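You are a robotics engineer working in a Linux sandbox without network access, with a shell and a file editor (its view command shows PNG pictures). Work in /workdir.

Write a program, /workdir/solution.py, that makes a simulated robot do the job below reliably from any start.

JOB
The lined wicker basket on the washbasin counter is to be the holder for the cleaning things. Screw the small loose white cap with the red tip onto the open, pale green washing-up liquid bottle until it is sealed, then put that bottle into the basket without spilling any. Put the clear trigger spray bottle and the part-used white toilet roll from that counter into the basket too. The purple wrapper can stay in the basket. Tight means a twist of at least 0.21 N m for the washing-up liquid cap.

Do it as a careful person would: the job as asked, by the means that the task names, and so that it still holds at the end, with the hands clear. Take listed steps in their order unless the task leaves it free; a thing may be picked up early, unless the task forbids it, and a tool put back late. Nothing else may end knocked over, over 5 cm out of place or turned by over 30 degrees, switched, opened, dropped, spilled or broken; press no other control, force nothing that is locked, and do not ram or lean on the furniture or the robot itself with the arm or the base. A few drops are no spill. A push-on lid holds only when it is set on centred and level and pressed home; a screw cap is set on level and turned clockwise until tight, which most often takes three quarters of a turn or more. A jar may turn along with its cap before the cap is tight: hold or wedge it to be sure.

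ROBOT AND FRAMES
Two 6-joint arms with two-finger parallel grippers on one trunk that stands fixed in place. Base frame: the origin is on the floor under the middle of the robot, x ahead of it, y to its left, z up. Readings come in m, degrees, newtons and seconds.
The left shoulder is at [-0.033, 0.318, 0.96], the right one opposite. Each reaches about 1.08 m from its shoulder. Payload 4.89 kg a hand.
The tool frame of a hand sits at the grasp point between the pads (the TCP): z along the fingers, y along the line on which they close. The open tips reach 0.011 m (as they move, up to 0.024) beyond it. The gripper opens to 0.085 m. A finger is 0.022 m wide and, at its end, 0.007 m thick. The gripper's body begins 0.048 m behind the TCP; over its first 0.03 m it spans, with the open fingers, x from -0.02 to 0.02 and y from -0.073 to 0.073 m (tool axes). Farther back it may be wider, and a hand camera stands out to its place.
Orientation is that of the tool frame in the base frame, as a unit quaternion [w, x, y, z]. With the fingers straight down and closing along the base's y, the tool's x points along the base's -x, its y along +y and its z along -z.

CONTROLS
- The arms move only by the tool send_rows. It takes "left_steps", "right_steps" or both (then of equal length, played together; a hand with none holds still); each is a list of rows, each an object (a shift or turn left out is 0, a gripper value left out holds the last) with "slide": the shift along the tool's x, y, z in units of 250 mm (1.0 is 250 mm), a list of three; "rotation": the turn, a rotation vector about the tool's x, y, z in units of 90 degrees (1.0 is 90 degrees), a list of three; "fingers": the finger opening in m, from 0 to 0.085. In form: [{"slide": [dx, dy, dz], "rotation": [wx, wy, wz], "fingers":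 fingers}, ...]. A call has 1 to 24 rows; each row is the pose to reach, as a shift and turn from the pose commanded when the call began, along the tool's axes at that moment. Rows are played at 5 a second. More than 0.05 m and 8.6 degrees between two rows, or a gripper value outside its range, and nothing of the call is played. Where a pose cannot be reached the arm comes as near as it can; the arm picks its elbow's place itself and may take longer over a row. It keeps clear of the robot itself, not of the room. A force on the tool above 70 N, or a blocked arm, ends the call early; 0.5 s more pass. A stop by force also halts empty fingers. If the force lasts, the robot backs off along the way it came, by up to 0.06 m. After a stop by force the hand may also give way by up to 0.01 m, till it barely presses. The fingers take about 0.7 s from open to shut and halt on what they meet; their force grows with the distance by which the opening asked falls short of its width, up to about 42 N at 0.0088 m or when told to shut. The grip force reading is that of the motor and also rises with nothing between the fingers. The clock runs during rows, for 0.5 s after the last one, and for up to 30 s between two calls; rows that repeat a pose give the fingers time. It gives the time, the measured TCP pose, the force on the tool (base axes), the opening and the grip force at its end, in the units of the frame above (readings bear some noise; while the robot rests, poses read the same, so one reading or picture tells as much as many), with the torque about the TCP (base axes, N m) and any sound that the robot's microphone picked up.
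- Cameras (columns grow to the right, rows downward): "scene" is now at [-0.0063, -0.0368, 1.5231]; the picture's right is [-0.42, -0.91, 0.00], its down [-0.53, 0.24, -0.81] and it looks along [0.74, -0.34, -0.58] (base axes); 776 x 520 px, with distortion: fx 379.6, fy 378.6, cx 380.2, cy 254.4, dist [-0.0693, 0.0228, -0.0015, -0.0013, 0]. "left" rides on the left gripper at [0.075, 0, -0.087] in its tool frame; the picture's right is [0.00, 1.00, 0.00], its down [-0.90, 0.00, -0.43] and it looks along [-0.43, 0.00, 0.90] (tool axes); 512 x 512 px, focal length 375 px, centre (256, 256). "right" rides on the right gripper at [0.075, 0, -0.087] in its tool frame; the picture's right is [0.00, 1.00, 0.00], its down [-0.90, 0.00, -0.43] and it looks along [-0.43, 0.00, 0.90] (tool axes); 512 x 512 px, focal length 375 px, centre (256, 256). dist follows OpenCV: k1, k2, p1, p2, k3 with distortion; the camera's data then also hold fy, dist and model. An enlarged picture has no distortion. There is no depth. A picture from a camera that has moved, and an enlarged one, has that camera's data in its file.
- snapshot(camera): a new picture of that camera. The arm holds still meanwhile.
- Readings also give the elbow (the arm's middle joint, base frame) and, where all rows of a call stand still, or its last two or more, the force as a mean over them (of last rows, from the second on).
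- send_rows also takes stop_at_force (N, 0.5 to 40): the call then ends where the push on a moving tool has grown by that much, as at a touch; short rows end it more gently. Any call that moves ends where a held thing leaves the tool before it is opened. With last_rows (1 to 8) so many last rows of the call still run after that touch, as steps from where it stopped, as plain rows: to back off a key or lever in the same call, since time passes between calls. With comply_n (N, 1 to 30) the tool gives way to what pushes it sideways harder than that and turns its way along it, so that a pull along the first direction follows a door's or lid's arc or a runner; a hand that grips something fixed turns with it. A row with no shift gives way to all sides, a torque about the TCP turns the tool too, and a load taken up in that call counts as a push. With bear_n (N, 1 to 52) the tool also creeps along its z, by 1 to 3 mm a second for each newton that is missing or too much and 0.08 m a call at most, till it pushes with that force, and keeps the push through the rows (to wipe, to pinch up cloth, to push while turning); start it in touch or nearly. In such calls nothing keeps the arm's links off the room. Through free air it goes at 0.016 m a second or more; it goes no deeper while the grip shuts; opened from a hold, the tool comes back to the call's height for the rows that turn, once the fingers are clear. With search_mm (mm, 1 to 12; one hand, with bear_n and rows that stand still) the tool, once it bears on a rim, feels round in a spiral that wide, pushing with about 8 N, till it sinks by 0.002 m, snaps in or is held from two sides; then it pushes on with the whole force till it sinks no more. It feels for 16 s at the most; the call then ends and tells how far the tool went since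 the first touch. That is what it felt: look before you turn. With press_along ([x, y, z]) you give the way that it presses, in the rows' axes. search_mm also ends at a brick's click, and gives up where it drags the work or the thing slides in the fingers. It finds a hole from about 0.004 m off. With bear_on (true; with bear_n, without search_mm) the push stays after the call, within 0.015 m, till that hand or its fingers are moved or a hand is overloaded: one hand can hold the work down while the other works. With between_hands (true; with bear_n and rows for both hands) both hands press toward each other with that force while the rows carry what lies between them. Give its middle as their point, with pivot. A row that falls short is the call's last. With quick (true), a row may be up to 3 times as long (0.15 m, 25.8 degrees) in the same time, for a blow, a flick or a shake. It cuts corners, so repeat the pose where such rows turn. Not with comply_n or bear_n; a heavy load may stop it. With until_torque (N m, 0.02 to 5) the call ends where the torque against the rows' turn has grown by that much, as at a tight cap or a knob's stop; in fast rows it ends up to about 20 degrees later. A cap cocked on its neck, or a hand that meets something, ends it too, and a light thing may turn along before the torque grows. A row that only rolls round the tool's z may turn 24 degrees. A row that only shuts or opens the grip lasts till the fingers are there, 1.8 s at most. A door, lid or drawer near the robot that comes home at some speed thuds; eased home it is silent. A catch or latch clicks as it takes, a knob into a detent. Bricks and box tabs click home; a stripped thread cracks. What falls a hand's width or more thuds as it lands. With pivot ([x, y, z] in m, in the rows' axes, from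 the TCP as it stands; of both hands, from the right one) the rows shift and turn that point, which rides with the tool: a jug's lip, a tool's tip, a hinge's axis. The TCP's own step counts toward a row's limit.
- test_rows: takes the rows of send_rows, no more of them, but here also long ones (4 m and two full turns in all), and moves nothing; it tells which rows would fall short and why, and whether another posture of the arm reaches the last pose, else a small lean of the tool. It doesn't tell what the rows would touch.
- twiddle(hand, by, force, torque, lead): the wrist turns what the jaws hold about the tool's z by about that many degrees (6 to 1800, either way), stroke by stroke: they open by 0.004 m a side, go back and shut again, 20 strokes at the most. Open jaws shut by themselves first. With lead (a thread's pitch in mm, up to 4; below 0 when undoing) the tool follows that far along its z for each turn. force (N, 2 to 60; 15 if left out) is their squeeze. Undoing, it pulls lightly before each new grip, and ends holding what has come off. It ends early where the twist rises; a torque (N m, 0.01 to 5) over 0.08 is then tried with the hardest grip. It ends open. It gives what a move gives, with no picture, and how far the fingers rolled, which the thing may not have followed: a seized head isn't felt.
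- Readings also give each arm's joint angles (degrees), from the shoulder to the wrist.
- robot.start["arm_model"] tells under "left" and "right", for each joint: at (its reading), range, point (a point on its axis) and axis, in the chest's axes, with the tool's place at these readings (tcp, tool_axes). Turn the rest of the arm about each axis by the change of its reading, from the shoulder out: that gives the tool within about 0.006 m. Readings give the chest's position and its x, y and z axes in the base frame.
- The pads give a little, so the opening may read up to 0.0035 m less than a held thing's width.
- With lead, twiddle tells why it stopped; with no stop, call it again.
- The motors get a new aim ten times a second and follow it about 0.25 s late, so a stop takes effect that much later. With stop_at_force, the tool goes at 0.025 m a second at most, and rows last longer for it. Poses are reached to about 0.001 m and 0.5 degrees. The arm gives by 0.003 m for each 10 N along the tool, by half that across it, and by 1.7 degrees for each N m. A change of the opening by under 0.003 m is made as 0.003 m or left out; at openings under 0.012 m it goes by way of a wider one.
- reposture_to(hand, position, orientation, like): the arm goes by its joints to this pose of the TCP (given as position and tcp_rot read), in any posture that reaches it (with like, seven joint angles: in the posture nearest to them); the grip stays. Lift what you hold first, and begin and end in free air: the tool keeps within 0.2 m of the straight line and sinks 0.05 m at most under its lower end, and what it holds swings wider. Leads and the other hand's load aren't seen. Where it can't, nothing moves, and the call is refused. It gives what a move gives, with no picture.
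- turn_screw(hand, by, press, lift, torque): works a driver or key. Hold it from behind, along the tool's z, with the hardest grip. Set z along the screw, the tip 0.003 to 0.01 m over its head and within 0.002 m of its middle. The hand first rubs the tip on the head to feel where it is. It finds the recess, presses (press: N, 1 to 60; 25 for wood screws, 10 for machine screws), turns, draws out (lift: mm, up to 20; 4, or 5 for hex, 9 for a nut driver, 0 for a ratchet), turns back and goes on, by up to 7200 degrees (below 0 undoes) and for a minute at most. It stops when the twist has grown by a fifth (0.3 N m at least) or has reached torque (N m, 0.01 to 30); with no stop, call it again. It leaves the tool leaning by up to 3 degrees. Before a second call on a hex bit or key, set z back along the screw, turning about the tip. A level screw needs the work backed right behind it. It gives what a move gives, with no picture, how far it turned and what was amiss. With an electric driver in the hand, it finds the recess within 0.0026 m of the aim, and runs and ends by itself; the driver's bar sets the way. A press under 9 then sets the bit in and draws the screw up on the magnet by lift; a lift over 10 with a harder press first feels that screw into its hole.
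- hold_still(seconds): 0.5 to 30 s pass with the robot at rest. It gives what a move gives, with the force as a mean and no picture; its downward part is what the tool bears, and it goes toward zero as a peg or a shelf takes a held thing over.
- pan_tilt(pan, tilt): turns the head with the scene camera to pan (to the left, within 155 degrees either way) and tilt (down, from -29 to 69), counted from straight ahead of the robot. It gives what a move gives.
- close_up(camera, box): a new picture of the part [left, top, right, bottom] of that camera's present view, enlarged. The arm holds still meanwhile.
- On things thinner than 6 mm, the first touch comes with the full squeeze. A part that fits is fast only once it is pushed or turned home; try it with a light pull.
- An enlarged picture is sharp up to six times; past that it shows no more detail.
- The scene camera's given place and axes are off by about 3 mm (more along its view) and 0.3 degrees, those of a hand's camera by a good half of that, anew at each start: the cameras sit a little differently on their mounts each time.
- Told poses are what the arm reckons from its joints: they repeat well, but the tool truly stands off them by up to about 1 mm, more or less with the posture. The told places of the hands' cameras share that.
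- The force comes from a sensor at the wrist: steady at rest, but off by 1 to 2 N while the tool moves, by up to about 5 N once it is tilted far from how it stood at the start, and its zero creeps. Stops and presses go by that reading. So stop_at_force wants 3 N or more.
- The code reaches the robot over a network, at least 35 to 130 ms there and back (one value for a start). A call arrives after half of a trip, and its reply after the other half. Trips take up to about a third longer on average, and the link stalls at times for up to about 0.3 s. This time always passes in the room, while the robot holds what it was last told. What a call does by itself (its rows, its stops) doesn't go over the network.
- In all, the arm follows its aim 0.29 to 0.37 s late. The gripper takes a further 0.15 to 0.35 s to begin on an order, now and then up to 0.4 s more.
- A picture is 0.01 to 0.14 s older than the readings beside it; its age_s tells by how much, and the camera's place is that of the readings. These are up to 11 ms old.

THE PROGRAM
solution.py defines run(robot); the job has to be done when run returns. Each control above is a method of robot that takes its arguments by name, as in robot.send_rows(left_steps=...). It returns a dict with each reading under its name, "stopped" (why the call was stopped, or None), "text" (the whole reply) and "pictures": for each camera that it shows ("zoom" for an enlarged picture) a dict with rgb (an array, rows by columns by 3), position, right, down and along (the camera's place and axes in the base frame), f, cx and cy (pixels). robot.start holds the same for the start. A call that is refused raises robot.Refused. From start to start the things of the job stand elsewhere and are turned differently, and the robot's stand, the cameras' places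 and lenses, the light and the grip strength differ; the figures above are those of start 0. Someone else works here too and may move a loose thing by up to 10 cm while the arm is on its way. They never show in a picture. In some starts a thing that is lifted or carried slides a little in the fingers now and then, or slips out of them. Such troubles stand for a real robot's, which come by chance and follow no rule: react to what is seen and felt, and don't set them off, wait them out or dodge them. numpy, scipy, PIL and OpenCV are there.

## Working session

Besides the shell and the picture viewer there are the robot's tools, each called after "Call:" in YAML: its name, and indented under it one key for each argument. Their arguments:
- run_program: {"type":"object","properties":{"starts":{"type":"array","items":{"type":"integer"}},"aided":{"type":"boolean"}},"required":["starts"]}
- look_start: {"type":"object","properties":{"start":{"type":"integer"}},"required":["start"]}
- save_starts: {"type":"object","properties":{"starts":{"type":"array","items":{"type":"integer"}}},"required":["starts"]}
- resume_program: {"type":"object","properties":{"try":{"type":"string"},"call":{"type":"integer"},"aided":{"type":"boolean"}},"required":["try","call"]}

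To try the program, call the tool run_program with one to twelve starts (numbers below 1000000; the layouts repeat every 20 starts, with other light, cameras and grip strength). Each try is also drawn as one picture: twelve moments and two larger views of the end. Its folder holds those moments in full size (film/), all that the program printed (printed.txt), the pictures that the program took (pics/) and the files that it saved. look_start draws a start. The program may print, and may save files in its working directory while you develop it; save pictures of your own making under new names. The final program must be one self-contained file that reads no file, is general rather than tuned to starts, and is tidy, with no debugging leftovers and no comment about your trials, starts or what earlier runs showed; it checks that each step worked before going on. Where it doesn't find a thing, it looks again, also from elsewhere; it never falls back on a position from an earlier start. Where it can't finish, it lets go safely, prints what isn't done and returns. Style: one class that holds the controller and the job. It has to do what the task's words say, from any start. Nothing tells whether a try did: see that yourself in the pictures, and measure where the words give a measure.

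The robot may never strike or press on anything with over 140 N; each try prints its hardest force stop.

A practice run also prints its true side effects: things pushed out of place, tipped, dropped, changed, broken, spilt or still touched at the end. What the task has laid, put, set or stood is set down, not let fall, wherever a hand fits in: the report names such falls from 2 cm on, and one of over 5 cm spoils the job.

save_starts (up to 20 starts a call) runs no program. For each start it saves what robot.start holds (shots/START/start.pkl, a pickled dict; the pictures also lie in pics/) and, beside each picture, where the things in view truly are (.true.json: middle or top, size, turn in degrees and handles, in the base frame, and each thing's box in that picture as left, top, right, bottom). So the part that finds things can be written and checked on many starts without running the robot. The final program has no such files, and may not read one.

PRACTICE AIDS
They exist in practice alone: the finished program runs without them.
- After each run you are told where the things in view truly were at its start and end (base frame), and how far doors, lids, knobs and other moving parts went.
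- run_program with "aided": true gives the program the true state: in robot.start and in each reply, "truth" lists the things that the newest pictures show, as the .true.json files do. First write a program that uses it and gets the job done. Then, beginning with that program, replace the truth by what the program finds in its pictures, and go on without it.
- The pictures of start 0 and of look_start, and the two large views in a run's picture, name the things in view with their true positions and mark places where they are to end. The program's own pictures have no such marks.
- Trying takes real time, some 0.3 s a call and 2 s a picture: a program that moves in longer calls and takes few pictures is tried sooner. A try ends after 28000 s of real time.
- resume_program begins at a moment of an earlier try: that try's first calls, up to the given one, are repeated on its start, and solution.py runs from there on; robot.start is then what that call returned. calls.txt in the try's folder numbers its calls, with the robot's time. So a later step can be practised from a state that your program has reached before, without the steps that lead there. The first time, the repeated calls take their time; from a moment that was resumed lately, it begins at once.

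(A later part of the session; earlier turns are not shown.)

Call:
run_program:
  starts: [12360,12361,12362,12363,12364,12365,12366,12367,12368,12369,12370,12371]

```text
start 12360: the program ran to its end; ended at 479 s after 216 calls; force stops 0; side effects: none; picture: runs/063_start12360/film.png
truly, at the start (base frame, m): washing-up liquid bottle middle [0.817, -0.377, 0.944], turned -130.0 degrees; lined wicker basket middle [0.707, -0.226, 0.948], turned -180.0 degrees; glass cleaner spray middle [0.769, -0.48, 0.978], turned 5.0 degrees; part-used toilet roll middle [0.667, -0.372, 0.896], turned -179.0 degrees; dark teal towel middle [0.494, 0.343, 1.288], its own corners [[0.611, 0.316, 0.894], [0.387, 0.372, 0.885], [0.362, 0.341, 1.284], [0.593, 0.292, 1.274]], 7% lying open; red spray trigger middle [0.729, -0.484, 1.068], turned to -0.0 degrees (shut 0.0, open 22.0); heater cord middle [0.304, -0.848, 1.34]
truly, at the end (base frame, m): washing-up liquid bottle middle [0.756, -0.188, 0.956], turned -170.0 degrees; lined wicker basket middle [0.707, -0.226, 0.948], turned 180.0 degrees; glass cleaner spray middle [0.746, -0.263, 0.99], turned 7.0 degrees; part-used toilet roll middle [0.651, -0.194, 0.909], turned -129.0 degrees; red spray trigger middle [0.707, -0.269, 1.08], turned to -0.0 degrees (shut 0.0, open 22.0); hot tap knob middle [0.826, -0.733, 1.096], turned to 0.0 degrees (shut 0.0, open 90.0); washing-up liquid cap middle [0.758, -0.187, 1.059], turned -63.0 degrees; dark teal towel middle [0.494, 0.343, 1.288], its own corners [[0.611, 0.316, 0.894], [0.387, 0.372, 0.885], [0.362, 0.341, 1.284], [0.593, 0.292, 1.274]], 7% lying open; hand soap pump middle [0.804, -0.828, 1.039], slid to -0.0 (shut 0.0, open 0.012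); purple toilet roll pack middle [0.709, -0.235, 0.869]
truly, parts that move: red spray trigger turns from 0 (shut) to 22 (open) degrees: -0 at the start, -0 to -0 on the way, -0 at the end; blue tap lever turns from 0 (shut) to 90 (open) degrees: 0 at the start, 0 to 0 on the way, 0 at the end; hot tap knob turns from 0 (shut) to 90 (open) degrees: 0 at the start, 0 to 0 on the way, 0 at the end; hand soap pump slides from 0 (shut) to 12 (open) mm: -0 at the start, -0 to -0 on the way, -0 at the end
Trouble: the roll is no longer where it was
Done.

start 12361: the program ran to its end; ended at 635 s after 327 calls; force stops 0; side effects: none; picture: runs/063_start12361/film.png
truly, at the start (base frame, m): washing-up liquid bottle middle [0.87, -0.422, 0.944], turned -88.0 degrees; lined wicker basket middle [0.707, -0.226, 0.948], turned -180.0 degrees; glass cleaner spray middle [0.775, -0.445, 0.978], turned -105.0 degrees; part-used toilet roll middle [0.665, -0.4, 0.896], turned 137.0 degrees; dark teal towel middle [0.494, 0.343, 1.288], its own corners [[0.61, 0.317, 0.894], [0.386, 0.372, 0.886], [0.362, 0.341, 1.283], [0.593, 0.292, 1.274]], 7% lying open
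truly, at the end (base frame, m): washing-up liquid bottle middle [0.753, -0.19, 0.956], turned -10.0 degrees; lined wicker basket middle [0.707, -0.226, 0.948], turned 180.0 degrees; glass cleaner spray middle [0.761, -0.261, 0.99], turned -180.0 degrees; part-used toilet roll middle [0.653, -0.208, 0.908], turned 134.0 degrees; hot tap knob middle [0.826, -0.733, 1.096], turned to 0.0 degrees (shut 0.0, open 90.0); red spray trigger middle [0.802, -0.26, 1.079], turned to -0.0 degrees (shut 0.0, open 22.0); washing-up liquid cap middle [0.754, -0.189, 1.059], turned -43.0 degrees; dark teal towel middle [0.494, 0.343, 1.288], its own corners [[0.61, 0.317, 0.894], [0.386, 0.372, 0.886], [0.362, 0.341, 1.283], [0.593, 0.292, 1.274]], 7% lying open; hand soap pump middle [0.804, -0.828, 1.039], slid to -0.0 (shut 0.0, open 0.012); purple toilet roll pack middle [0.71, -0.238, 0.866]; hand soap bottle middle [0.808, -0.835, 0.963], turned -149.0 degrees
truly, parts that move: red spray trigger turns from 0 (shut) to 22 (open) degrees: -0 at the start, -0 to -0 on the way, -0 at the end; blue tap lever turns from 0 (shut) to 90 (open) degrees: 0 at the start, 0 to 0 on the way, 0 at the end; hot tap knob turns from 0 (shut) to 90 (open) degrees: 0 at the start, 0 to 0 on the way, 0 at the end; hand soap pump slides from 0 (shut) to 12 (open) mm: -0 at the start, -0 to -0 on the way, -0 at the end
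Done.

start 12362: the program ran to its end; ended at 860 s after 437 calls; force stops 0; side effects: none; picture: runs/063_start12362/film.png
truly, at the start (base frame, m): washing-up liquid bottle middle [0.867, -0.455, 0.944], turned 71.0 degrees; lined wicker basket middle [0.737, -0.201, 0.948], turned -169.0 degrees; glass cleaner spray middle [0.758, -0.443, 0.978], turned -166.0 degrees; part-used toilet roll middle [0.63, -0.374, 0.896], turned -81.0 degrees; dark teal towel middle [0.494, 0.343, 1.288], its own corners [[0.611, 0.316, 0.894], [0.387, 0.372, 0.885], [0.362, 0.341, 1.284], [0.593, 0.292, 1.274]], 7% lying open
truly, at the end (base frame, m): washing-up liquid bottle middle [0.778, -0.152, 0.956], turned -179.0 degrees; lined wicker basket middle [0.737, -0.201, 0.948], turned -169.0 degrees; glass cleaner spray middle [0.786, -0.231, 0.99], turned -170.0 degrees; part-used toilet roll middle [0.685, -0.185, 0.909], turned -77.0 degrees; hot tap knob middle [0.826, -0.733, 1.096], turned to 0.0 degrees (shut 0.0, open 90.0); red spray trigger middle [0.825, -0.225, 1.08], turned to -0.0 degrees (shut 0.0, open 22.0); dark teal towel middle [0.494, 0.343, 1.288], its own corners [[0.611, 0.316, 0.894], [0.387, 0.372, 0.885], [0.362, 0.341, 1.284], [0.593, 0.292, 1.274]], 7% lying open; hand soap pump middle [0.804, -0.828, 1.039], slid to -0.0 (shut 0.0, open 0.012); washing-up liquid cap middle [0.779, -0.149, 1.059], turned 113.0 degrees; hand soap bottle middle [0.808, -0.835, 0.963], turned -149.0 degrees
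truly, parts that move: red spray trigger turns from 0 (shut) to 22 (open) degrees: -0 at the start, -0 to -0 on the way, -0 at the end; hot tap knob turns from 0 (shut) to 90 (open) degrees: 0 at the start, 0 to 0 on the way, 0 at the end; hand soap pump slides from 0 (shut) to 12 (open) mm: -0 at the start, -0 to -0 on the way, -0 at the end; blue tap lever turns from 0 (shut) to 90 (open) degrees: 0 at the start, 0 to 0 on the way, 0 at the end
Trouble: the bottle has slid down in the fingers
Trouble: the roll is no longer where it was
Done.

start 12363: the program ran to its end; ended at 463 s after 215 calls; force stops 0; side effects: none; picture: runs/063_start12363/film.png
truly, at the start (base frame, m): washing-up liquid bottle middle [0.816, -0.377, 0.944], turned -130.0 degrees; lined wicker basket middle [0.76, -0.189, 0.948], turned -5.0 degrees; glass cleaner spray middle [0.752, -0.473, 0.978], turned -8.0 degrees; part-used toilet roll middle [0.653, -0.366, 0.896], turned 124.0 degrees; dark teal towel middle [0.494, 0.342, 1.288], its own corners [[0.61, 0.316, 0.894], [0.386, 0.372, 0.886], [0.362, 0.34, 1.283], [0.593, 0.292, 1.274]], 7% lying open
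truly, at the end (base frame, m): washing-up liquid bottle middle [0.808, -0.155, 0.955], turned -16.0 degrees; lined wicker basket middle [0.76, -0.189, 0.948], turned -5.0 degrees; glass cleaner spray middle [0.793, -0.227, 0.99], turned 2.0 degrees; part-used toilet roll middle [0.706, -0.154, 0.908], turned 123.0 degrees; blue tap lever middle [0.849, -0.704, 1.248], turned to 0.0 degrees (shut 0.0, open 90.0); dark teal towel middle [0.494, 0.342, 1.288], its own corners [[0.61, 0.316, 0.894], [0.386, 0.372, 0.886], [0.362, 0.34, 1.283], [0.593, 0.292, 1.274]], 7% lying open; hot tap knob middle [0.826, -0.733, 1.096], turned to 0.0 degrees (shut 0.0, open 90.0); hand soap pump middle [0.803, -0.828, 1.039], slid to -0.0 (shut 0.0, open 0.012)
truly, parts that move: red spray trigger turns from 0 (shut) to 22 (open) degrees: -0 at the start, -0 to -0 on the way, -0 at the end; hot tap knob turns from 0 (shut) to 90 (open) degrees: 0 at the start, 0 to 0 on the way, 0 at the end; hand soap pump slides from 0 (shut) to 12 (open) mm: -0 at the start, -0 to -0 on the way, -0 at the end; blue tap lever turns from 0 (shut) to 90 (open) degrees: 0 at the start, 0 to 0 on the way, 0 at the end
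Done.

start 12364: the program ran to its end; ended at 432 s after 209 calls; force stops 0; side effects: none; picture: runs/063_start12364/film.png
truly, at the start (base frame, m): washing-up liquid bottle middle [0.792, -0.35, 0.944], turned 15.0 degrees; lined wicker basket middle [0.664, -0.183, 0.948], turned -180.0 degrees; glass cleaner spray middle [0.758, -0.443, 0.978], turned -166.0 degrees; part-used toilet roll middle [0.648, -0.411, 0.896], turned 180.0 degrees; dark teal towel middle [0.494, 0.342, 1.288], its own corners [[0.611, 0.316, 0.894], [0.387, 0.371, 0.885], [0.362, 0.341, 1.284], [0.593, 0.292, 1.274]], 7% lying open; heater cord middle [0.304, -0.848, 1.34]
truly, at the end (base frame, m): washing-up liquid bottle middle [0.711, -0.143, 0.956], turned 5.0 degrees; lined wicker basket middle [0.664, -0.183, 0.948], turned -180.0 degrees; glass cleaner spray middle [0.713, -0.217, 0.99], turned -179.0 degrees; part-used toilet roll middle [0.606, -0.164, 0.908], turned -180.0 degrees; heater cord middle [0.304, -0.848, 1.34]; blue tap lever middle [0.849, -0.704, 1.248], turned to 0.0 degrees (shut 0.0, open 90.0); hot tap knob middle [0.826, -0.733, 1.096], turned to 0.0 degrees (shut 0.0, open 90.0); dark teal towel middle [0.494, 0.342, 1.288], its own corners [[0.611, 0.316, 0.894], [0.387, 0.371, 0.885], [0.362, 0.341, 1.284], [0.593, 0.292, 1.274]], 7% lying open; hand soap pump middle [0.803, -0.828, 1.039], slid to -0.0 (shut 0.0, open 0.012)
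truly, parts that move: red spray trigger turns from 0 (shut) to 22 (open) degrees: -0 at the start, -0 to -0 on the way, -0 at the end; blue tap lever turns from 0 (shut) to 90 (open) degrees: 0 at the start, 0 to 0 on the way, 0 at the end; hot tap knob turns from 0 (shut) to 90 (open) degrees: 0 at the start, 0 to 0 on the way, 0 at the end; hand soap pump slides from 0 (shut) to 12 (open) mm: -0 at the start, -0 to -0 on the way, -0 at the end
Done.

start 12365: the program ran to its end; ended at 486 s after 242 calls; force stops 0; side effects: none; picture: runs/063_start12365/film.png
truly, at the start (base frame, m): washing-up liquid bottle middle [0.816, -0.377, 0.944], turned -130.0 degrees; lined wicker basket middle [0.707, -0.226, 0.948], turned 180.0 degrees; glass cleaner spray middle [0.758, -0.443, 0.978], turned -166.0 degrees; part-used toilet roll middle [0.626, -0.375, 0.896], turned 96.0 degrees; dark teal towel middle [0.494, 0.342, 1.288], its own corners [[0.611, 0.316, 0.894], [0.387, 0.371, 0.885], [0.362, 0.341, 1.284], [0.593, 0.292, 1.274]], 7% lying open
truly, at the end (base frame, m): washing-up liquid bottle middle [0.754, -0.19, 0.956], turned -10.0 degrees; lined wicker basket middle [0.707, -0.226, 0.948], turned 180.0 degrees; glass cleaner spray middle [0.762, -0.259, 0.99], turned -180.0 degrees; part-used toilet roll middle [0.656, -0.202, 0.909], turned 61.0 degrees; hot tap knob middle [0.826, -0.733, 1.096], turned to 0.0 degrees (shut 0.0, open 90.0); red spray trigger middle [0.802, -0.258, 1.079], turned to -0.0 degrees (shut 0.0, open 22.0); washing-up liquid cap middle [0.755, -0.189, 1.059], turned -165.0 degrees; dark teal towel middle [0.494, 0.342, 1.288], its own corners [[0.611, 0.316, 0.894], [0.387, 0.371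, 0.885], [0.362, 0.341, 1.284], [0.593, 0.292, 1.274]], 7% lying open; hand soap pump middle [0.803, -0.828, 1.039], slid to -0.0 (shut 0.0, open 0.012); purple toilet roll pack middle [0.709, -0.238, 0.867]
truly, parts that move: red spray trigger turns from 0 (shut) to 22 (open) degrees: -0 at the start, -0 to -0 on the way, -0 at the end; blue tap lever turns from 0 (shut) to 90 (open) degrees: 0 at the start, 0 to 0 on the way, 0 at the end; hot tap knob turns from 0 (shut) to 90 (open) degrees: 0 at the start, 0 to 0 on the way, 0 at the end; hand soap pump slides from 0 (shut) to 12 (open) mm: -0 at the start, -0 to -0 on the way, -0 at the end
Done.

start 12366: the program ran to its end; ended at 563 s after 259 calls; force stops 0; side effects: none; picture: runs/063_start12366/film.png
truly, at the start (base frame, m): washing-up liquid bottle middle [0.862, -0.453, 0.944], turned 92.0 degrees; lined wicker basket middle [0.722, -0.206, 0.948], turned -13.0 degrees; glass cleaner spray middle [0.758, -0.443, 0.978], turned -166.0 degrees; part-used toilet roll middle [0.624, -0.398, 0.896], turned 116.0 degrees; heater cord middle [0.304, -0.848, 1.34]; dark teal towel middle [0.494, 0.342, 1.288], its own corners [[0.611, 0.316, 0.894], [0.387, 0.372, 0.885], [0.362, 0.341, 1.284], [0.593, 0.292, 1.274]], 7% lying open
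truly, at the end (base frame, m): washing-up liquid bottle middle [0.774, -0.179, 0.955], turned 160.0 degrees; lined wicker basket middle [0.722, -0.206, 0.948], turned -13.0 degrees; glass cleaner spray middle [0.757, -0.253, 0.99], turned 167.0 degrees; part-used toilet roll middle [0.681, -0.16, 0.909], turned 102.0 degrees; red spray trigger middle [0.795, -0.264, 1.08], turned to -0.0 degrees (shut 0.0, open 22.0); hot tap knob middle [0.826, -0.733, 1.096], turned to 0.0 degrees (shut 0.0, open 90.0); dark teal towel middle [0.494, 0.342, 1.288], its own corners [[0.611, 0.316, 0.894], [0.387, 0.372, 0.885], [0.362, 0.341, 1.284], [0.593, 0.292, 1.274]], 7% lying open; washing-up liquid cap middle [0.774, -0.179, 1.058], turned -16.0 degrees; hand soap pump middle [0.803, -0.828, 1.039], slid to -0.0 (shut 0.0, open 0.012)
truly, parts that move: red spray trigger turns from 0 (shut) to 22 (open) degrees: -0 at the start, -0 to -0 on the way, -0 at the end; blue tap lever turns from 0 (shut) to 90 (open) degrees: 0 at the start, 0 to 0 on the way, 0 at the end; hot tap knob turns from 0 (shut) to 90 (open) degrees: 0 at the start, 0 to 0 on the way, 0 at the end; hand soap pump slides from 0 (shut) to 12 (open) mm: -0 at the start, -0 to -0 on the way, -0 at the end
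Done.

start 12367: the program ran to its end; ended at 503 s after 234 calls; force stops 0; side effects: none; picture: runs/063_start12367/film.png
truly, at the start (base frame, m): washing-up liquid bottle middle [0.766, -0.378, 0.944], turned 176.0 degrees; lined wicker basket middle [0.738, -0.228, 0.948], turned 4.0 degrees; glass cleaner spray middle [0.789, -0.473, 0.978], turned -15.0 degrees; part-used toilet roll middle [0.614, -0.392, 0.896], turned -27.0 degrees; heater cord middle [0.304, -0.848, 1.34]; dark teal towel middle [0.494, 0.342, 1.288], its own corners [[0.611, 0.316, 0.894], [0.387, 0.371, 0.885], [0.361, 0.341, 1.284], [0.593, 0.293, 1.274]], 7% lying open
truly, at the end (base frame, m): washing-up liquid bottle middle [0.781, -0.189, 0.955], turned -165.0 degrees; lined wicker basket middle [0.738, -0.228, 0.948], turned 4.0 degrees; glass cleaner spray middle [0.772, -0.262, 0.99], turned 12.0 degrees; part-used toilet roll middle [0.683, -0.206, 0.909], turned -28.0 degrees; heater cord middle [0.304, -0.848, 1.34]; blue tap lever middle [0.849, -0.704, 1.248], turned to 0.0 degrees (shut 0.0, open 90.0); hot tap knob middle [0.826, -0.733, 1.096], turned to 0.0 degrees (shut 0.0, open 90.0); dark teal towel middle [0.494, 0.342, 1.288], its own corners [[0.611, 0.316, 0.894], [0.387, 0.371, 0.885], [0.361, 0.341, 1.284], [0.593, 0.293, 1.274]], 7% lying open; hand soap pump middle [0.804, -0.828, 1.039], slid to -0.0 (shut 0.0, open 0.012); red spray trigger middle [0.733, -0.273, 1.08], turned to -0.0 degrees (shut 0.0, open 22.0)
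truly, parts that move: red spray trigger turns from 0 (shut) to 22 (open) degrees: -0 at the start, -0 to -0 on the way, -0 at the end; blue tap lever turns from 0 (shut) to 90 (open) degrees: 0 at the start, 0 to 0 on the way, 0 at the end; hot tap knob turns from 0 (shut) to 90 (open) degrees: 0 at the start, 0 to 0 on the way, 0 at the end; hand soap pump slides from 0 (shut) to 12 (open) mm: -0 at the start, -0 to -0 on the way, -0 at the end
Trouble: the spray has slid down in the fingers
Done.

start 12368: the program ran to its end; ended at 522 s after 257 calls; force stops 0; side effects: none; picture: runs/063_start12368/film.png
truly, at the start (base frame, m): washing-up liquid bottle middle [0.817, -0.377, 0.944], turned -130.0 degrees; lined wicker basket middle [0.774, -0.185, 0.948], turned 3.0 degrees; glass cleaner spray middle [0.758, -0.443, 0.978], turned -166.0 degrees; part-used toilet roll middle [0.612, -0.383, 0.896], turned 115.0 degrees; dark teal towel middle [0.494, 0.343, 1.288], its own corners [[0.61, 0.317, 0.894], [0.386, 0.372, 0.886], [0.362, 0.341, 1.283], [0.593, 0.292, 1.274]], 7% lying open
truly, at the end (base frame, m): washing-up liquid bottle middle [0.816, -0.145, 0.955], turned -9.0 degrees; lined wicker basket middle [0.773, -0.184, 0.948], turned 3.0 degrees; glass cleaner spray middle [0.825, -0.217, 0.99], turned -178.0 degrees; part-used toilet roll middle [0.718, -0.16, 0.909], turned 123.0 degrees; blue tap lever middle [0.849, -0.704, 1.248], turned to 0.0 degrees (shut 0.0, open 90.0); hot tap knob middle [0.826, -0.733, 1.096], turned to 0.0 degrees (shut 0.0, open 90.0); dark teal towel middle [0.494, 0.343, 1.288], its own corners [[0.61, 0.317, 0.894], [0.386, 0.372, 0.886], [0.362, 0.341, 1.283], [0.593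, 0.292, 1.274]], 7% lying open; hand soap pump middle [0.804, -0.828, 1.039], slid to -0.0 (shut 0.0, open 0.012)
truly, parts that move: red spray trigger turns from 0 (shut) to 22 (open) degrees: -0 at the start, -0 to -0 on the way, -0 at the end; blue tap lever turns from 0 (shut) to 90 (open) degrees: 0 at the start, 0 to 0 on the way, 0 at the end; hot tap knob turns from 0 (shut) to 90 (open) degrees: 0 at the start, 0 to 0 on the way, 0 at the end; hand soap pump slides from 0 (shut) to 12 (open) mm: -0 at the start, -0 to -0 on the way, -0 at the end
Done.

start 12369: the program ran to its end; ended at 586 s after 281 calls; force stops 0; side effects: none; picture: runs/063_start12369/film.png
truly, at the start (base frame, m): washing-up liquid bottle middle [0.867, -0.428, 0.944], turned -162.0 degrees; lined wicker basket middle [0.707, -0.226, 0.948], turned -180.0 degrees; glass cleaner spray middle [0.758, -0.443, 0.978], turned -166.0 degrees; part-used toilet roll middle [0.613, -0.401, 0.896], turned 27.0 degrees; dark teal towel middle [0.494, 0.343, 1.288], its own corners [[0.61, 0.317, 0.894], [0.386, 0.372, 0.886], [0.362, 0.341, 1.283], [0.593, 0.292, 1.274]], 7% lying open
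truly, at the end (base frame, m): washing-up liquid bottle middle [0.755, -0.182, 0.956], turned -171.0 degrees; lined wicker basket middle [0.707, -0.226, 0.948], turned 180.0 degrees; glass cleaner spray middle [0.755, -0.258, 0.99], turned 180.0 degrees; part-used toilet roll middle [0.653, -0.204, 0.908], turned 17.0 degrees; hot tap knob middle [0.826, -0.733, 1.096], turned to 0.0 degrees (shut 0.0, open 90.0); red spray trigger middle [0.795, -0.256, 1.08], turned to -0.0 degrees (shut 0.0, open 22.0); washing-up liquid cap middle [0.756, -0.179, 1.059], turned 31.0 degrees; dark teal towel middle [0.494, 0.343, 1.288], its own corners [[0.61, 0.317, 0.894], [0.386, 0.372, 0.886], [0.362, 0.341, 1.283], [0.593, 0.292, 1.274]], 7% lying open; hand soap pump middle [0.804, -0.828, 1.039], slid to -0.0 (shut 0.0, open 0.012); purple toilet roll pack middle [0.71, -0.238, 0.866]
truly, parts that move: red spray trigger turns from 0 (shut) to 22 (open) degrees: -0 at the start, -0 to -0 on the way, -0 at the end; blue tap lever turns from 0 (shut) to 90 (open) degrees: 0 at the start, 0 to 0 on the way, 0 at the end; hot tap knob turns from 0 (shut) to 90 (open) degrees: 0 at the start, 0 to 0 on the way, 0 at the end; hand soap pump slides from 0 (shut) to 12 (open) mm: -0 at the start, -0 to -0 on the way, -0 at the end
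Done.

start 12370: the program ran to its end; ended at 430 s after 203 calls; force stops 0; side effects: none; picture: runs/063_start12370/film.png
truly, at the start (base frame, m): washing-up liquid bottle middle [0.816, -0.377, 0.944], turned -130.0 degrees; lined wicker basket middle [0.707, -0.226, 0.948], turned 180.0 degrees; glass cleaner spray middle [0.758, -0.443, 0.978], turned -166.0 degrees; part-used toilet roll middle [0.616, -0.381, 0.896], turned -32.0 degrees; dark teal towel middle [0.494, 0.342, 1.288], its own corners [[0.611, 0.316, 0.894], [0.387, 0.372, 0.885], [0.362, 0.341, 1.284], [0.593, 0.292, 1.274]], 7% lying open
truly, at the end (base frame, m): washing-up liquid bottle middle [0.753, -0.185, 0.956], turned -9.0 degrees; lined wicker basket middle [0.707, -0.226, 0.948], turned 180.0 degrees; glass cleaner spray middle [0.761, -0.259, 0.99], turned -178.0 degrees; part-used toilet roll middle [0.655, -0.201, 0.908], turned -34.0 degrees; hot tap knob middle [0.826, -0.733, 1.096], turned to 0.0 degrees (shut 0.0, open 90.0); red spray trigger middle [0.802, -0.257, 1.079], turned to -0.0 degrees (shut 0.0, open 22.0); washing-up liquid cap middle [0.754, -0.183, 1.059], turned -169.0 degrees; dark teal towel middle [0.494, 0.342, 1.288], its own corners [[0.611, 0.316, 0.894], [0.387, 0.372, 0.885], [0.362, 0.341, 1.284], [0.593, 0.292, 1.274]], 7% lying open; purple toilet roll pack middle [0.711, -0.238, 0.866]
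truly, parts that move: red spray trigger turns from 0 (shut) to 22 (open) degrees: -0 at the start, -0 to -0 on the way, -0 at the end; blue tap lever turns from 0 (shut) to 90 (open) degrees: 0 at the start, 0 to 0 on the way, 0 at the end; hot tap knob turns from 0 (shut) to 90 (open) degrees: 0 at the start, 0 to 0 on the way, 0 at the end; hand soap pump slides from 0 (shut) to 12 (open) mm: -0 at the start, -0 to -0 on the way, -0 at the end
Done.

start 12371: the program ran to its end; ended at 663 s after 299 calls; force stops 0; side effects: none; picture: runs/063_start12371/film.png
truly, at the start (base frame, m): washing-up liquid bottle middle [0.839, -0.349, 0.944], turned -89.0 degrees; lined wicker basket middle [0.729, -0.202, 0.948], turned -179.0 degrees; glass cleaner spray middle [0.818, -0.473, 0.978], turned -163.0 degrees; part-used toilet roll middle [0.697, -0.465, 0.896], turned 68.0 degrees; dark teal towel middle [0.494, 0.342, 1.288], its own corners [[0.611, 0.316, 0.894], [0.386, 0.372, 0.886], [0.362, 0.341, 1.283], [0.593, 0.292, 1.274]], 7% lying open
truly, at the end (base frame, m): washing-up liquid bottle middle [0.774, -0.162, 0.956], turned 0.0 degrees; lined wicker basket middle [0.729, -0.202, 0.948], turned -179.0 degrees; glass cleaner spray middle [0.779, -0.239, 0.99], turned -179.0 degrees; part-used toilet roll middle [0.676, -0.18, 0.909], turned 62.0 degrees; hot tap knob middle [0.826, -0.733, 1.096], turned to 0.0 degrees (shut 0.0, open 90.0); red spray trigger middle [0.819, -0.24, 1.08], turned to -0.0 degrees (shut 0.0, open 22.0); dark teal towel middle [0.494, 0.342, 1.288], its own corners [[0.611, 0.316, 0.894], [0.386, 0.372, 0.886], [0.362, 0.341, 1.283], [0.593, 0.292, 1.274]], 7% lying open; washing-up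 liquid cap middle [0.775, -0.16, 1.059], turned 8.0 degrees; hand soap pump middle [0.803, -0.828, 1.039], slid to -0.0 (shut 0.0, open 0.012)
truly, parts that move: red spray trigger turns from 0 (shut) to 22 (open) degrees: -0 at the start, -0 to -0 on the way, -0 at the end; blue tap lever turns from 0 (shut) to 90 (open) degrees: 0 at the start, 0 to 0 on the way, 0 at the end; hot tap knob turns from 0 (shut) to 90 (open) degrees: 0 at the start, 0 to 0 on the way, 0 at the end; hand soap pump slides from 0 (shut) to 12 (open) mm: -0 at the start, -0 to -0 on the way, -0 at the end
Trouble: the hand was held up on its way (stopped in row 7 (right hand): the held thing left the tool; the commanded pose is now the measured one)
Done.
```

View /workdir/runs/063_start12371/film.png

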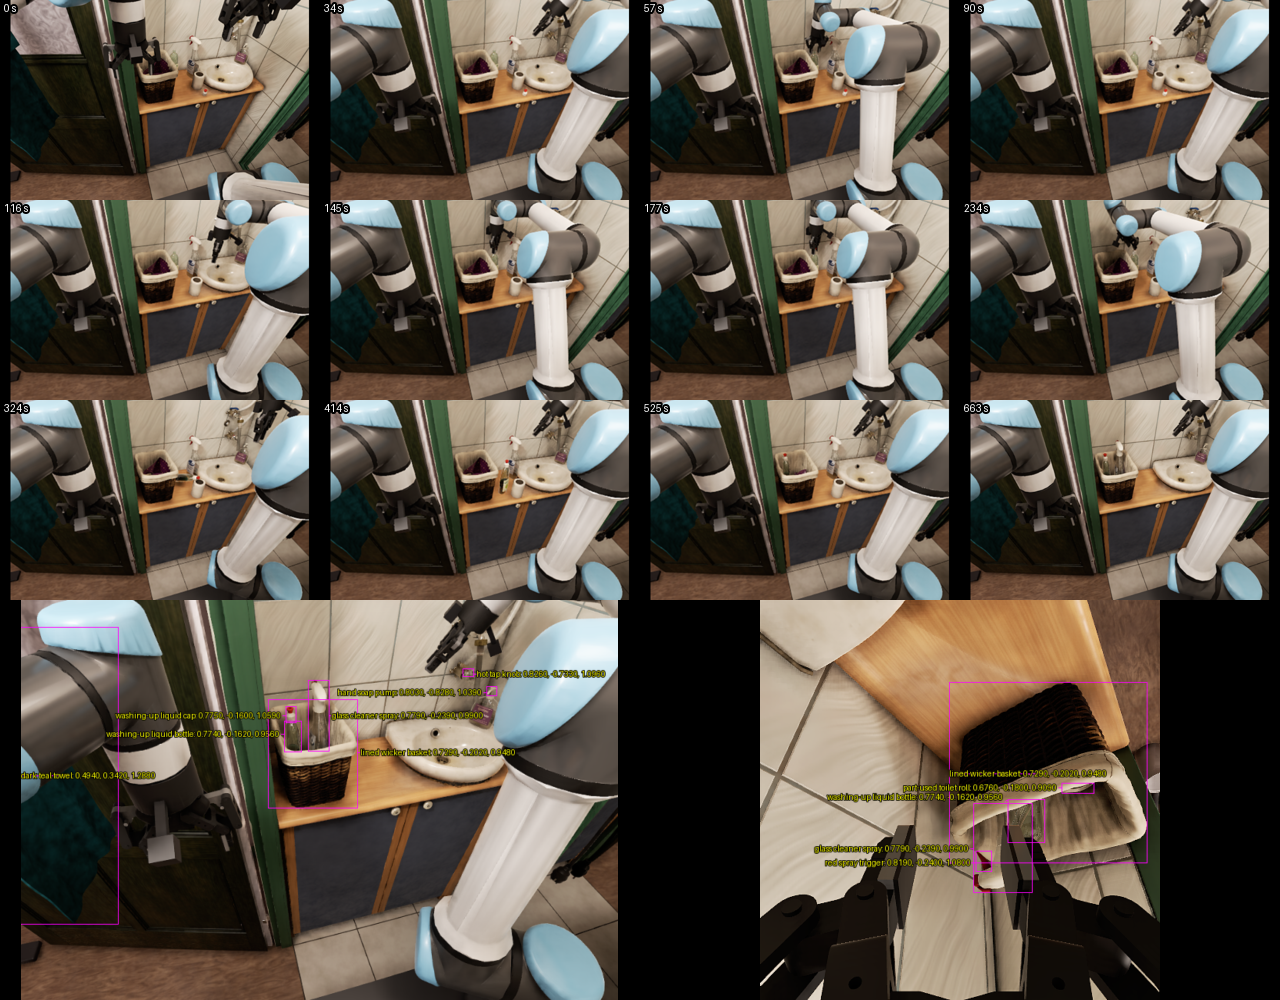

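```bash
cd /workdir && cmp solution.py tmp/real_v3.py && echo same; grep -n "open(\|pickle\|truth\|print(" solution.py; python - <<'E'
import ast,re
src=open('/workdir/solution.py').read(); t=ast.parse(src)
names=[n.name for n in ast.walk(t) if isinstance(n,ast.FunctionDef)]+[x.id for n in t.body if isinstance(n,ast.Assign) for tg in n.targets for x in ast.walk(tg) if isinstance(x,ast.Name)]
print('used once:',[n for n in set(names) if len(re.findall(r'\b'+n+r'\b',src))<2])
E
```

```text
same
1191:                print("Trouble:", trouble)
1193:        print("Not done: " + "; ".join(self.undone()) if self.undone() else "Done.")
used once: ['__init__']
```

Call:
run_program:
  starts: [12372,12373,12374,12375,12376,12377,12378,12379]

```text
start 12372: the program ran to its end; ended at 404 s after 192 calls; force stops 0; side effects: none; picture: runs/064_start12372/film.png
truly, at the start (base frame, m): washing-up liquid bottle middle [0.816, -0.377, 0.944], turned -130.0 degrees; lined wicker basket middle [0.707, -0.226, 0.948], turned 180.0 degrees; glass cleaner spray middle [0.758, -0.443, 0.978], turned -166.0 degrees; part-used toilet roll middle [0.622, -0.387, 0.896], turned -55.0 degrees; heater cord middle [0.304, -0.848, 1.34]; dark teal towel middle [0.494, 0.342, 1.288], its own corners [[0.611, 0.316, 0.894], [0.387, 0.371, 0.885], [0.362, 0.341, 1.284], [0.593, 0.292, 1.274]], 7% lying open
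truly, at the end (base frame, m): washing-up liquid bottle middle [0.754, -0.186, 0.956], turned -10.0 degrees; lined wicker basket middle [0.707, -0.226, 0.948], turned 180.0 degrees; glass cleaner spray middle [0.754, -0.26, 0.99], turned 179.0 degrees; part-used toilet roll middle [0.654, -0.197, 0.908], turned -60.0 degrees; red spray trigger middle [0.795, -0.26, 1.08], turned to -0.0 degrees (shut 0.0, open 22.0); hot tap knob middle [0.826, -0.733, 1.096], turned to 0.0 degrees (shut 0.0, open 90.0); washing-up liquid cap middle [0.755, -0.184, 1.059], turned -153.0 degrees; dark teal towel middle [0.494, 0.342, 1.288], its own corners [[0.611, 0.316, 0.894], [0.387, 0.371, 0.885], [0.362, 0.341, 1.284], [0.593, 0.292, 1.274]], 7% lying open; hand soap pump middle [0.803, -0.828, 1.039], slid to -0.0 (shut 0.0, open 0.012); purple toilet roll pack middle [0.71, -0.237, 0.866]
truly, parts that move: red spray trigger turns from 0 (shut) to 22 (open) degrees: -0 at the start, -0 to -0 on the way, -0 at the end; blue tap lever turns from 0 (shut) to 90 (open) degrees: 0 at the start, 0 to 0 on the way, 0 at the end; hot tap knob turns from 0 (shut) to 90 (open) degrees: 0 at the start, 0 to 0 on the way, 0 at the end; hand soap pump slides from 0 (shut) to 12 (open) mm: -0 at the start, -0 to -0 on the way, -0 at the end
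Done.

start 12373: the program ran to its end; ended at 643 s after 284 calls; force stops 0; side effects: none; picture: runs/064_start12373/film.png
truly, at the start (base frame, m): washing-up liquid bottle middle [0.817, -0.377, 0.944], turned -130.0 degrees; lined wicker basket middle [0.707, -0.226, 0.948], turned -180.0 degrees; glass cleaner spray middle [0.758, -0.443, 0.978], turned -166.0 degrees; part-used toilet roll middle [0.617, -0.401, 0.896], turned 136.0 degrees; heater cord middle [0.304, -0.848, 1.34]; dark teal towel middle [0.494, 0.343, 1.288], its own corners [[0.61, 0.317, 0.894], [0.386, 0.372, 0.886], [0.362, 0.341, 1.283], [0.593, 0.292, 1.274]], 7% lying open
truly, at the end (base frame, m): washing-up liquid bottle middle [0.749, -0.189, 0.956], turned 4.0 degrees; lined wicker basket middle [0.707, -0.226, 0.948], turned 180.0 degrees; glass cleaner spray middle [0.76, -0.263, 0.99], turned -179.0 degrees; part-used toilet roll middle [0.651, -0.207, 0.909], turned 140.0 degrees; red spray trigger middle [0.8, -0.263, 1.079], turned to -0.0 degrees (shut 0.0, open 22.0); hot tap knob middle [0.826, -0.733, 1.096], turned to 0.0 degrees (shut 0.0, open 90.0); washing-up liquid cap middle [0.75, -0.187, 1.059], turned 115.0 degrees; dark teal towel middle [0.494, 0.343, 1.288], its own corners [[0.61, 0.317, 0.894], [0.386, 0.372, 0.886], [0.362, 0.341, 1.283], [0.593, 0.292, 1.274]], 7% lying open; hand soap pump middle [0.804, -0.828, 1.039], slid to -0.0 (shut 0.0, open 0.012); purple toilet roll pack middle [0.709, -0.237, 0.866]; hand soap bottle middle [0.808, -0.835, 0.963], turned -149.0 degrees
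truly, parts that move: red spray trigger turns from 0 (shut) to 22 (open) degrees: -0 at the start, -0 to -0 on the way, -0 at the end; blue tap lever turns from 0 (shut) to 90 (open) degrees: 0 at the start, 0 to 0 on the way, 0 at the end; hot tap knob turns from 0 (shut) to 90 (open) degrees: 0 at the start, 0 to 0 on the way, 0 at the end; hand soap pump slides from 0 (shut) to 12 (open) mm: -0 at the start, -0 to -0 on the way, -0 at the end
Trouble: the hand has no room in the basket for the bottle
Trouble: the hand was held up on its way (stopped in row 7 (right hand): the held thing left the tool; the commanded pose is now the measured one)
Trouble: the bottle has slid down in the fingers
Done.

start 12374: the program ran to its end; ended at 504 s after 230 calls; force stops 0; side effects: none; picture: runs/064_start12374/film.png
truly, at the start (base frame, m): washing-up liquid bottle middle [0.864, -0.325, 0.944], turned -85.0 degrees; lined wicker basket middle [0.707, -0.226, 0.948], turned -180.0 degrees; glass cleaner spray middle [0.735, -0.402, 0.978], turned -65.0 degrees; part-used toilet roll middle [0.615, -0.385, 0.896], turned -116.0 degrees; dark teal towel middle [0.494, 0.343, 1.288], its own corners [[0.61, 0.317, 0.894], [0.386, 0.372, 0.886], [0.362, 0.341, 1.284], [0.593, 0.292, 1.274]], 7% lying open; red spray trigger middle [0.718, -0.366, 1.068], turned to -0.0 degrees (shut 0.0, open 22.0)
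truly, at the end (base frame, m): washing-up liquid bottle middle [0.757, -0.184, 0.956], turned 7.0 degrees; lined wicker basket middle [0.707, -0.226, 0.948], turned 180.0 degrees; glass cleaner spray middle [0.746, -0.259, 0.99], turned 10.0 degrees; part-used toilet roll middle [0.654, -0.203, 0.909], turned -122.0 degrees; red spray trigger middle [0.708, -0.266, 1.08], turned to -0.0 degrees (shut 0.0, open 22.0); hot tap knob middle [0.826, -0.733, 1.096], turned to 0.0 degrees (shut 0.0, open 90.0); dark teal towel middle [0.494, 0.343, 1.288], its own corners [[0.61, 0.317, 0.894], [0.386, 0.372, 0.886], [0.362, 0.341, 1.284], [0.593, 0.292, 1.274]], 7% lying open; washing-up liquid cap middle [0.758, -0.181, 1.059], turned 99.0 degrees; hand soap pump middle [0.804, -0.828, 1.039], slid to -0.0 (shut 0.0, open 0.012); purple toilet roll pack middle [0.711, -0.235, 0.867]
truly, parts that move: red spray trigger turns from 0 (shut) to 22 (open) degrees: -0 at the start, -0 to -0 on the way, -0 at the end; hot tap knob turns from 0 (shut) to 90 (open) degrees: 0 at the start, 0 to 0 on the way, 0 at the end; hand soap pump slides from 0 (shut) to 12 (open) mm: -0 at the start, -0 to -0 on the way, -0 at the end; blue tap lever turns from 0 (shut) to 90 (open) degrees: 0 at the start, 0 to 0 on the way, 0 at the end
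Done.

start 12375: the program ran to its end; ended at 498 s after 245 calls; force stops 0; side effects: none; picture: runs/064_start12375/film.png
truly, at the start (base frame, m): washing-up liquid bottle middle [0.816, -0.377, 0.944], turned -130.0 degrees; lined wicker basket middle [0.701, -0.202, 0.948], turned 8.0 degrees; glass cleaner spray middle [0.758, -0.443, 0.978], turned -166.0 degrees; part-used toilet roll middle [0.648, -0.411, 0.896], turned 180.0 degrees; dark teal towel middle [0.494, 0.342, 1.288], its own corners [[0.611, 0.316, 0.894], [0.386, 0.372, 0.886], [0.362, 0.341, 1.283], [0.593, 0.292, 1.274]], 7% lying open
truly, at the end (base frame, m): washing-up liquid bottle middle [0.744, -0.156, 0.955], turned -9.0 degrees; lined wicker basket middle [0.701, -0.202, 0.948], turned 8.0 degrees; glass cleaner spray middle [0.751, -0.228, 0.99], turned -172.0 degrees; part-used toilet roll middle [0.644, -0.189, 0.91], turned -171.0 degrees; hot tap knob middle [0.826, -0.733, 1.096], turned to 0.0 degrees (shut 0.0, open 90.0); dark teal towel middle [0.494, 0.342, 1.288], its own corners [[0.611, 0.316, 0.894], [0.386, 0.372, 0.886], [0.362, 0.341, 1.283], [0.593, 0.292, 1.274]], 7% lying open; washing-up liquid cap middle [0.744, -0.156, 1.058], turned 115.0 degrees; hand soap pump middle [0.803, -0.828, 1.039], slid to -0.0 (shut 0.0, open 0.012)
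truly, parts that move: red spray trigger turns from 0 (shut) to 22 (open) degrees: -0 at the start, -0 to -0 on the way, -0 at the end; hot tap knob turns from 0 (shut) to 90 (open) degrees: 0 at the start, 0 to 0 on the way, 0 at the end; hand soap pump slides from 0 (shut) to 12 (open) mm: -0 at the start, -0 to -0 on the way, -0 at the end; blue tap lever turns from 0 (shut) to 90 (open) degrees: 0 at the start, 0 to 0 on the way, 0 at the end
Trouble: the spray has slid down in the fingers
Done.

start 12376: the program ran to its end; ended at 805 s after 488 calls; force stops 0; side effects: none; picture: runs/064_start12376/film.png
truly, at the start (base frame, m): washing-up liquid bottle middle [0.816, -0.377, 0.944], turned -130.0 degrees; lined wicker basket middle [0.701, -0.205, 0.948], turned -170.0 degrees; glass cleaner spray middle [0.758, -0.443, 0.978], turned -166.0 degrees; part-used toilet roll middle [0.626, -0.383, 0.896], turned -117.0 degrees; dark teal towel middle [0.494, 0.342, 1.288], its own corners [[0.611, 0.316, 0.894], [0.387, 0.372, 0.885], [0.362, 0.341, 1.284], [0.593, 0.292, 1.274]], 7% lying open
truly, at the end (base frame, m): washing-up liquid bottle middle [0.741, -0.162, 0.956], turned -8.0 degrees; lined wicker basket middle [0.701, -0.205, 0.948], turned -170.0 degrees; glass cleaner spray middle [0.759, -0.235, 0.99], turned -170.0 degrees; part-used toilet roll middle [0.646, -0.194, 0.909], turned -112.0 degrees; hot tap knob middle [0.826, -0.733, 1.096], turned to 0.0 degrees (shut 0.0, open 90.0); red spray trigger middle [0.797, -0.229, 1.08], turned to -0.0 degrees (shut 0.0, open 22.0); dark teal towel middle [0.494, 0.342, 1.288], its own corners [[0.611, 0.316, 0.894], [0.387, 0.372, 0.885], [0.362, 0.341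, 1.284], [0.593, 0.292, 1.274]], 7% lying open; washing-up liquid cap middle [0.742, -0.161, 1.059], turned 100.0 degrees; hand soap pump middle [0.803, -0.828, 1.039], slid to -0.0 (shut 0.0, open 0.012); purple toilet roll pack middle [0.708, -0.212, 0.868]
truly, parts that move: red spray trigger turns from 0 (shut) to 22 (open) degrees: -0 at the start, -0 to -0 on the way, -0 at the end; blue tap lever turns from 0 (shut) to 90 (open) degrees: 0 at the start, 0 to 0 on the way, 0 at the end; hot tap knob turns from 0 (shut) to 90 (open) degrees: 0 at the start, 0 to 0 on the way, 0 at the end; hand soap pump slides from 0 (shut) to 12 (open) mm: -0 at the start, -0 to -0 on the way, -0 at the end
Done.

start 12377: the program ran to its end; ended at 494 s after 223 calls; force stops 0; side effects: none; picture: runs/064_start12377/film.png
truly, at the start (base frame, m): washing-up liquid bottle middle [0.816, -0.377, 0.944], turned -130.0 degrees; lined wicker basket middle [0.711, -0.2, 0.948], turned -89.0 degrees; glass cleaner spray middle [0.758, -0.443, 0.978], turned -166.0 degrees; part-used toilet roll middle [0.623, -0.399, 0.896], turned -17.0 degrees; dark teal towel middle [0.494, 0.342, 1.288], its own corners [[0.611, 0.316, 0.894], [0.387, 0.371, 0.885], [0.362, 0.341, 1.284], [0.593, 0.292, 1.274]], 7% lying open
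truly, at the end (base frame, m): washing-up liquid bottle middle [0.749, -0.247, 0.955], turned -89.0 degrees; lined wicker basket middle [0.711, -0.2, 0.948], turned -89.0 degrees; glass cleaner spray middle [0.674, -0.234, 0.99], turned -81.0 degrees; part-used toilet roll middle [0.739, -0.144, 0.908], turned -40.0 degrees; hot tap knob middle [0.826, -0.733, 1.096], turned to 0.0 degrees (shut 0.0, open 90.0); washing-up liquid cap middle [0.749, -0.247, 1.058], turned 120.0 degrees; red spray trigger middle [0.666, -0.195, 1.08], turned to -0.0 degrees (shut 0.0, open 22.0); dark teal towel middle [0.494, 0.342, 1.288], its own corners [[0.611, 0.316, 0.894], [0.387, 0.371, 0.885], [0.362, 0.341, 1.284], [0.593, 0.292, 1.274]], 7% lying open; hand soap pump middle [0.803, -0.828, 1.039], slid to -0.0 (shut 0.0, open 0.012); purple toilet roll pack middle [0.725, -0.216, 0.878]
truly, parts that move: red spray trigger turns from 0 (shut) to 22 (open) degrees: -0 at the start, -0 to -0 on the way, -0 at the end; blue tap lever turns from 0 (shut) to 90 (open) degrees: 0 at the start, 0 to 0 on the way, 0 at the end; hot tap knob turns from 0 (shut) to 90 (open) degrees: 0 at the start, 0 to 0 on the way, 0 at the end; hand soap pump slides from 0 (shut) to 12 (open) mm: -0 at the start, -0 to -0 on the way, -0 at the end
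Trouble: the roll is no longer where it was
Done.

start 12378: the program ran to its end; ended at 601 s after 280 calls; force stops 0; side effects: none; picture: runs/064_start12378/film.png
truly, at the start (base frame, m): washing-up liquid bottle middle [0.816, -0.377, 0.944], turned -130.0 degrees; lined wicker basket middle [0.707, -0.226, 0.948], turned 180.0 degrees; glass cleaner spray middle [0.758, -0.443, 0.978], turned -166.0 degrees; part-used toilet roll middle [0.636, -0.404, 0.896], turned 137.0 degrees; dark teal towel middle [0.494, 0.342, 1.288], its own corners [[0.611, 0.316, 0.894], [0.387, 0.371, 0.885], [0.362, 0.341, 1.284], [0.593, 0.292, 1.274]], 7% lying open; heater cord middle [0.304, -0.848, 1.34]
truly, at the end (base frame, m): washing-up liquid bottle middle [0.758, -0.188, 0.956], turned -169.0 degrees; lined wicker basket middle [0.707, -0.226, 0.948], turned 180.0 degrees; glass cleaner spray middle [0.758, -0.261, 0.99], turned -180.0 degrees; part-used toilet roll middle [0.65, -0.204, 0.908], turned 134.0 degrees; red spray trigger middle [0.798, -0.262, 1.08], turned to -0.0 degrees (shut 0.0, open 22.0); hot tap knob middle [0.826, -0.733, 1.096], turned to 0.0 degrees (shut 0.0, open 90.0); washing-up liquid cap middle [0.759, -0.187, 1.059], turned 43.0 degrees; dark teal towel middle [0.494, 0.342, 1.288], its own corners [[0.611, 0.316, 0.894], [0.387, 0.371, 0.885], [0.362, 0.341, 1.284], [0.593, 0.292, 1.274]], 7% lying open; hand soap pump middle [0.803, -0.828, 1.039], slid to -0.0 (shut 0.0, open 0.012); purple toilet roll pack middle [0.711, -0.234, 0.868]
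truly, parts that move: red spray trigger turns from 0 (shut) to 22 (open) degrees: -0 at the start, -0 to -0 on the way, -0 at the end; blue tap lever turns from 0 (shut) to 90 (open) degrees: 0 at the start, 0 to 0 on the way, 0 at the end; hot tap knob turns from 0 (shut) to 90 (open) degrees: 0 at the start, 0 to 0 on the way, 0 at the end; hand soap pump slides from 0 (shut) to 12 (open) mm: -0 at the start, -0 to -0 on the way, -0 at the end
Trouble: the cap is not between the fingers
Trouble: the spray has slid down in the fingers
Done.

start 12379: the program ran to its end; ended at 1097 s after 671 calls; force stops 0; side effects: none; picture: runs/064_start12379/film.png
truly, at the start (base frame, m): washing-up liquid bottle middle [0.863, -0.377, 0.944], turned 55.0 degrees; lined wicker basket middle [0.707, -0.226, 0.948], turned -180.0 degrees; glass cleaner spray middle [0.757, -0.477, 0.978], turned 172.0 degrees; part-used toilet roll middle [0.615, -0.406, 0.896], turned 39.0 degrees; heater cord middle [0.304, -0.848, 1.34]; dark teal towel middle [0.494, 0.343, 1.288], its own corners [[0.611, 0.316, 0.894], [0.387, 0.372, 0.885], [0.361, 0.341, 1.284], [0.593, 0.292, 1.274]], 7% lying open
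truly, at the end (base frame, m): washing-up liquid bottle middle [0.756, -0.187, 0.956], turned 10.0 degrees; lined wicker basket middle [0.707, -0.226, 0.948], turned 180.0 degrees; glass cleaner spray middle [0.754, -0.263, 0.99], turned -179.0 degrees; part-used toilet roll middle [0.652, -0.202, 0.908], turned 35.0 degrees; red spray trigger middle [0.794, -0.264, 1.08], turned to -0.0 degrees (shut 0.0, open 22.0); hot tap knob middle [0.826, -0.733, 1.096], turned to 0.0 degrees (shut 0.0, open 90.0); washing-up liquid cap middle [0.757, -0.186, 1.059], turned -121.0 degrees; dark teal towel middle [0.494, 0.343, 1.288], its own corners [[0.611, 0.316, 0.894], [0.387, 0.372, 0.885], [0.361, 0.341, 1.284], [0.593, 0.292, 1.274]], 7% lying open; purple toilet roll pack middle [0.712, -0.233, 0.867]
truly, parts that move: red spray trigger turns from 0 (shut) to 22 (open) degrees: -0 at the start, -0 to -0 on the way, -0 at the end; blue tap lever turns from 0 (shut) to 90 (open) degrees: 0 at the start, 0 to 0 on the way, 0 at the end; hot tap knob turns from 0 (shut) to 90 (open) degrees: 0 at the start, 0 to 0 on the way, 0 at the end; hand soap pump slides from 0 (shut) to 12 (open) mm: -0 at the start, -0 to -0 on the way, -0 at the end
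Trouble: the cap did not go onto the neck
Done.
```

```bash
cd /workdir && cmp solution.py runs/064_start12379/solution.py && cmp solution.py runs/063_start12360/solution.py && echo "solution.py is the tested file"; grep -H "^Trouble" runs/06[34]_*/printed.txt | sed 's#runs/06._start##; s#/printed.txt:Trouble##' | cut -c1-120; grep -l "^Done" runs/06[34]_*/printed.txt | wc -l
```

```text
solution.py is the tested file
12360: the roll is no longer where it was
12362: the bottle has slid down in the fingers
12362: the roll is no longer where it was
12367: the spray has slid down in the fingers
12371: the hand was held up on its way (stopped in row 7 (right hand): the held thing left the tool; the commanded pose 
12373: the hand has no room in the basket for the bottle
12373: the hand was held up on its way (stopped in row 7 (right hand): the held thing left the tool; the commanded pose 
12373: the bottle has slid down in the fingers
12375: the spray has slid down in the fingers
12377: the roll is no longer where it was
12378: the cap is not between the fingers
12378: the spray has slid down in the fingers
12379: the cap did not go onto the neck
20
```

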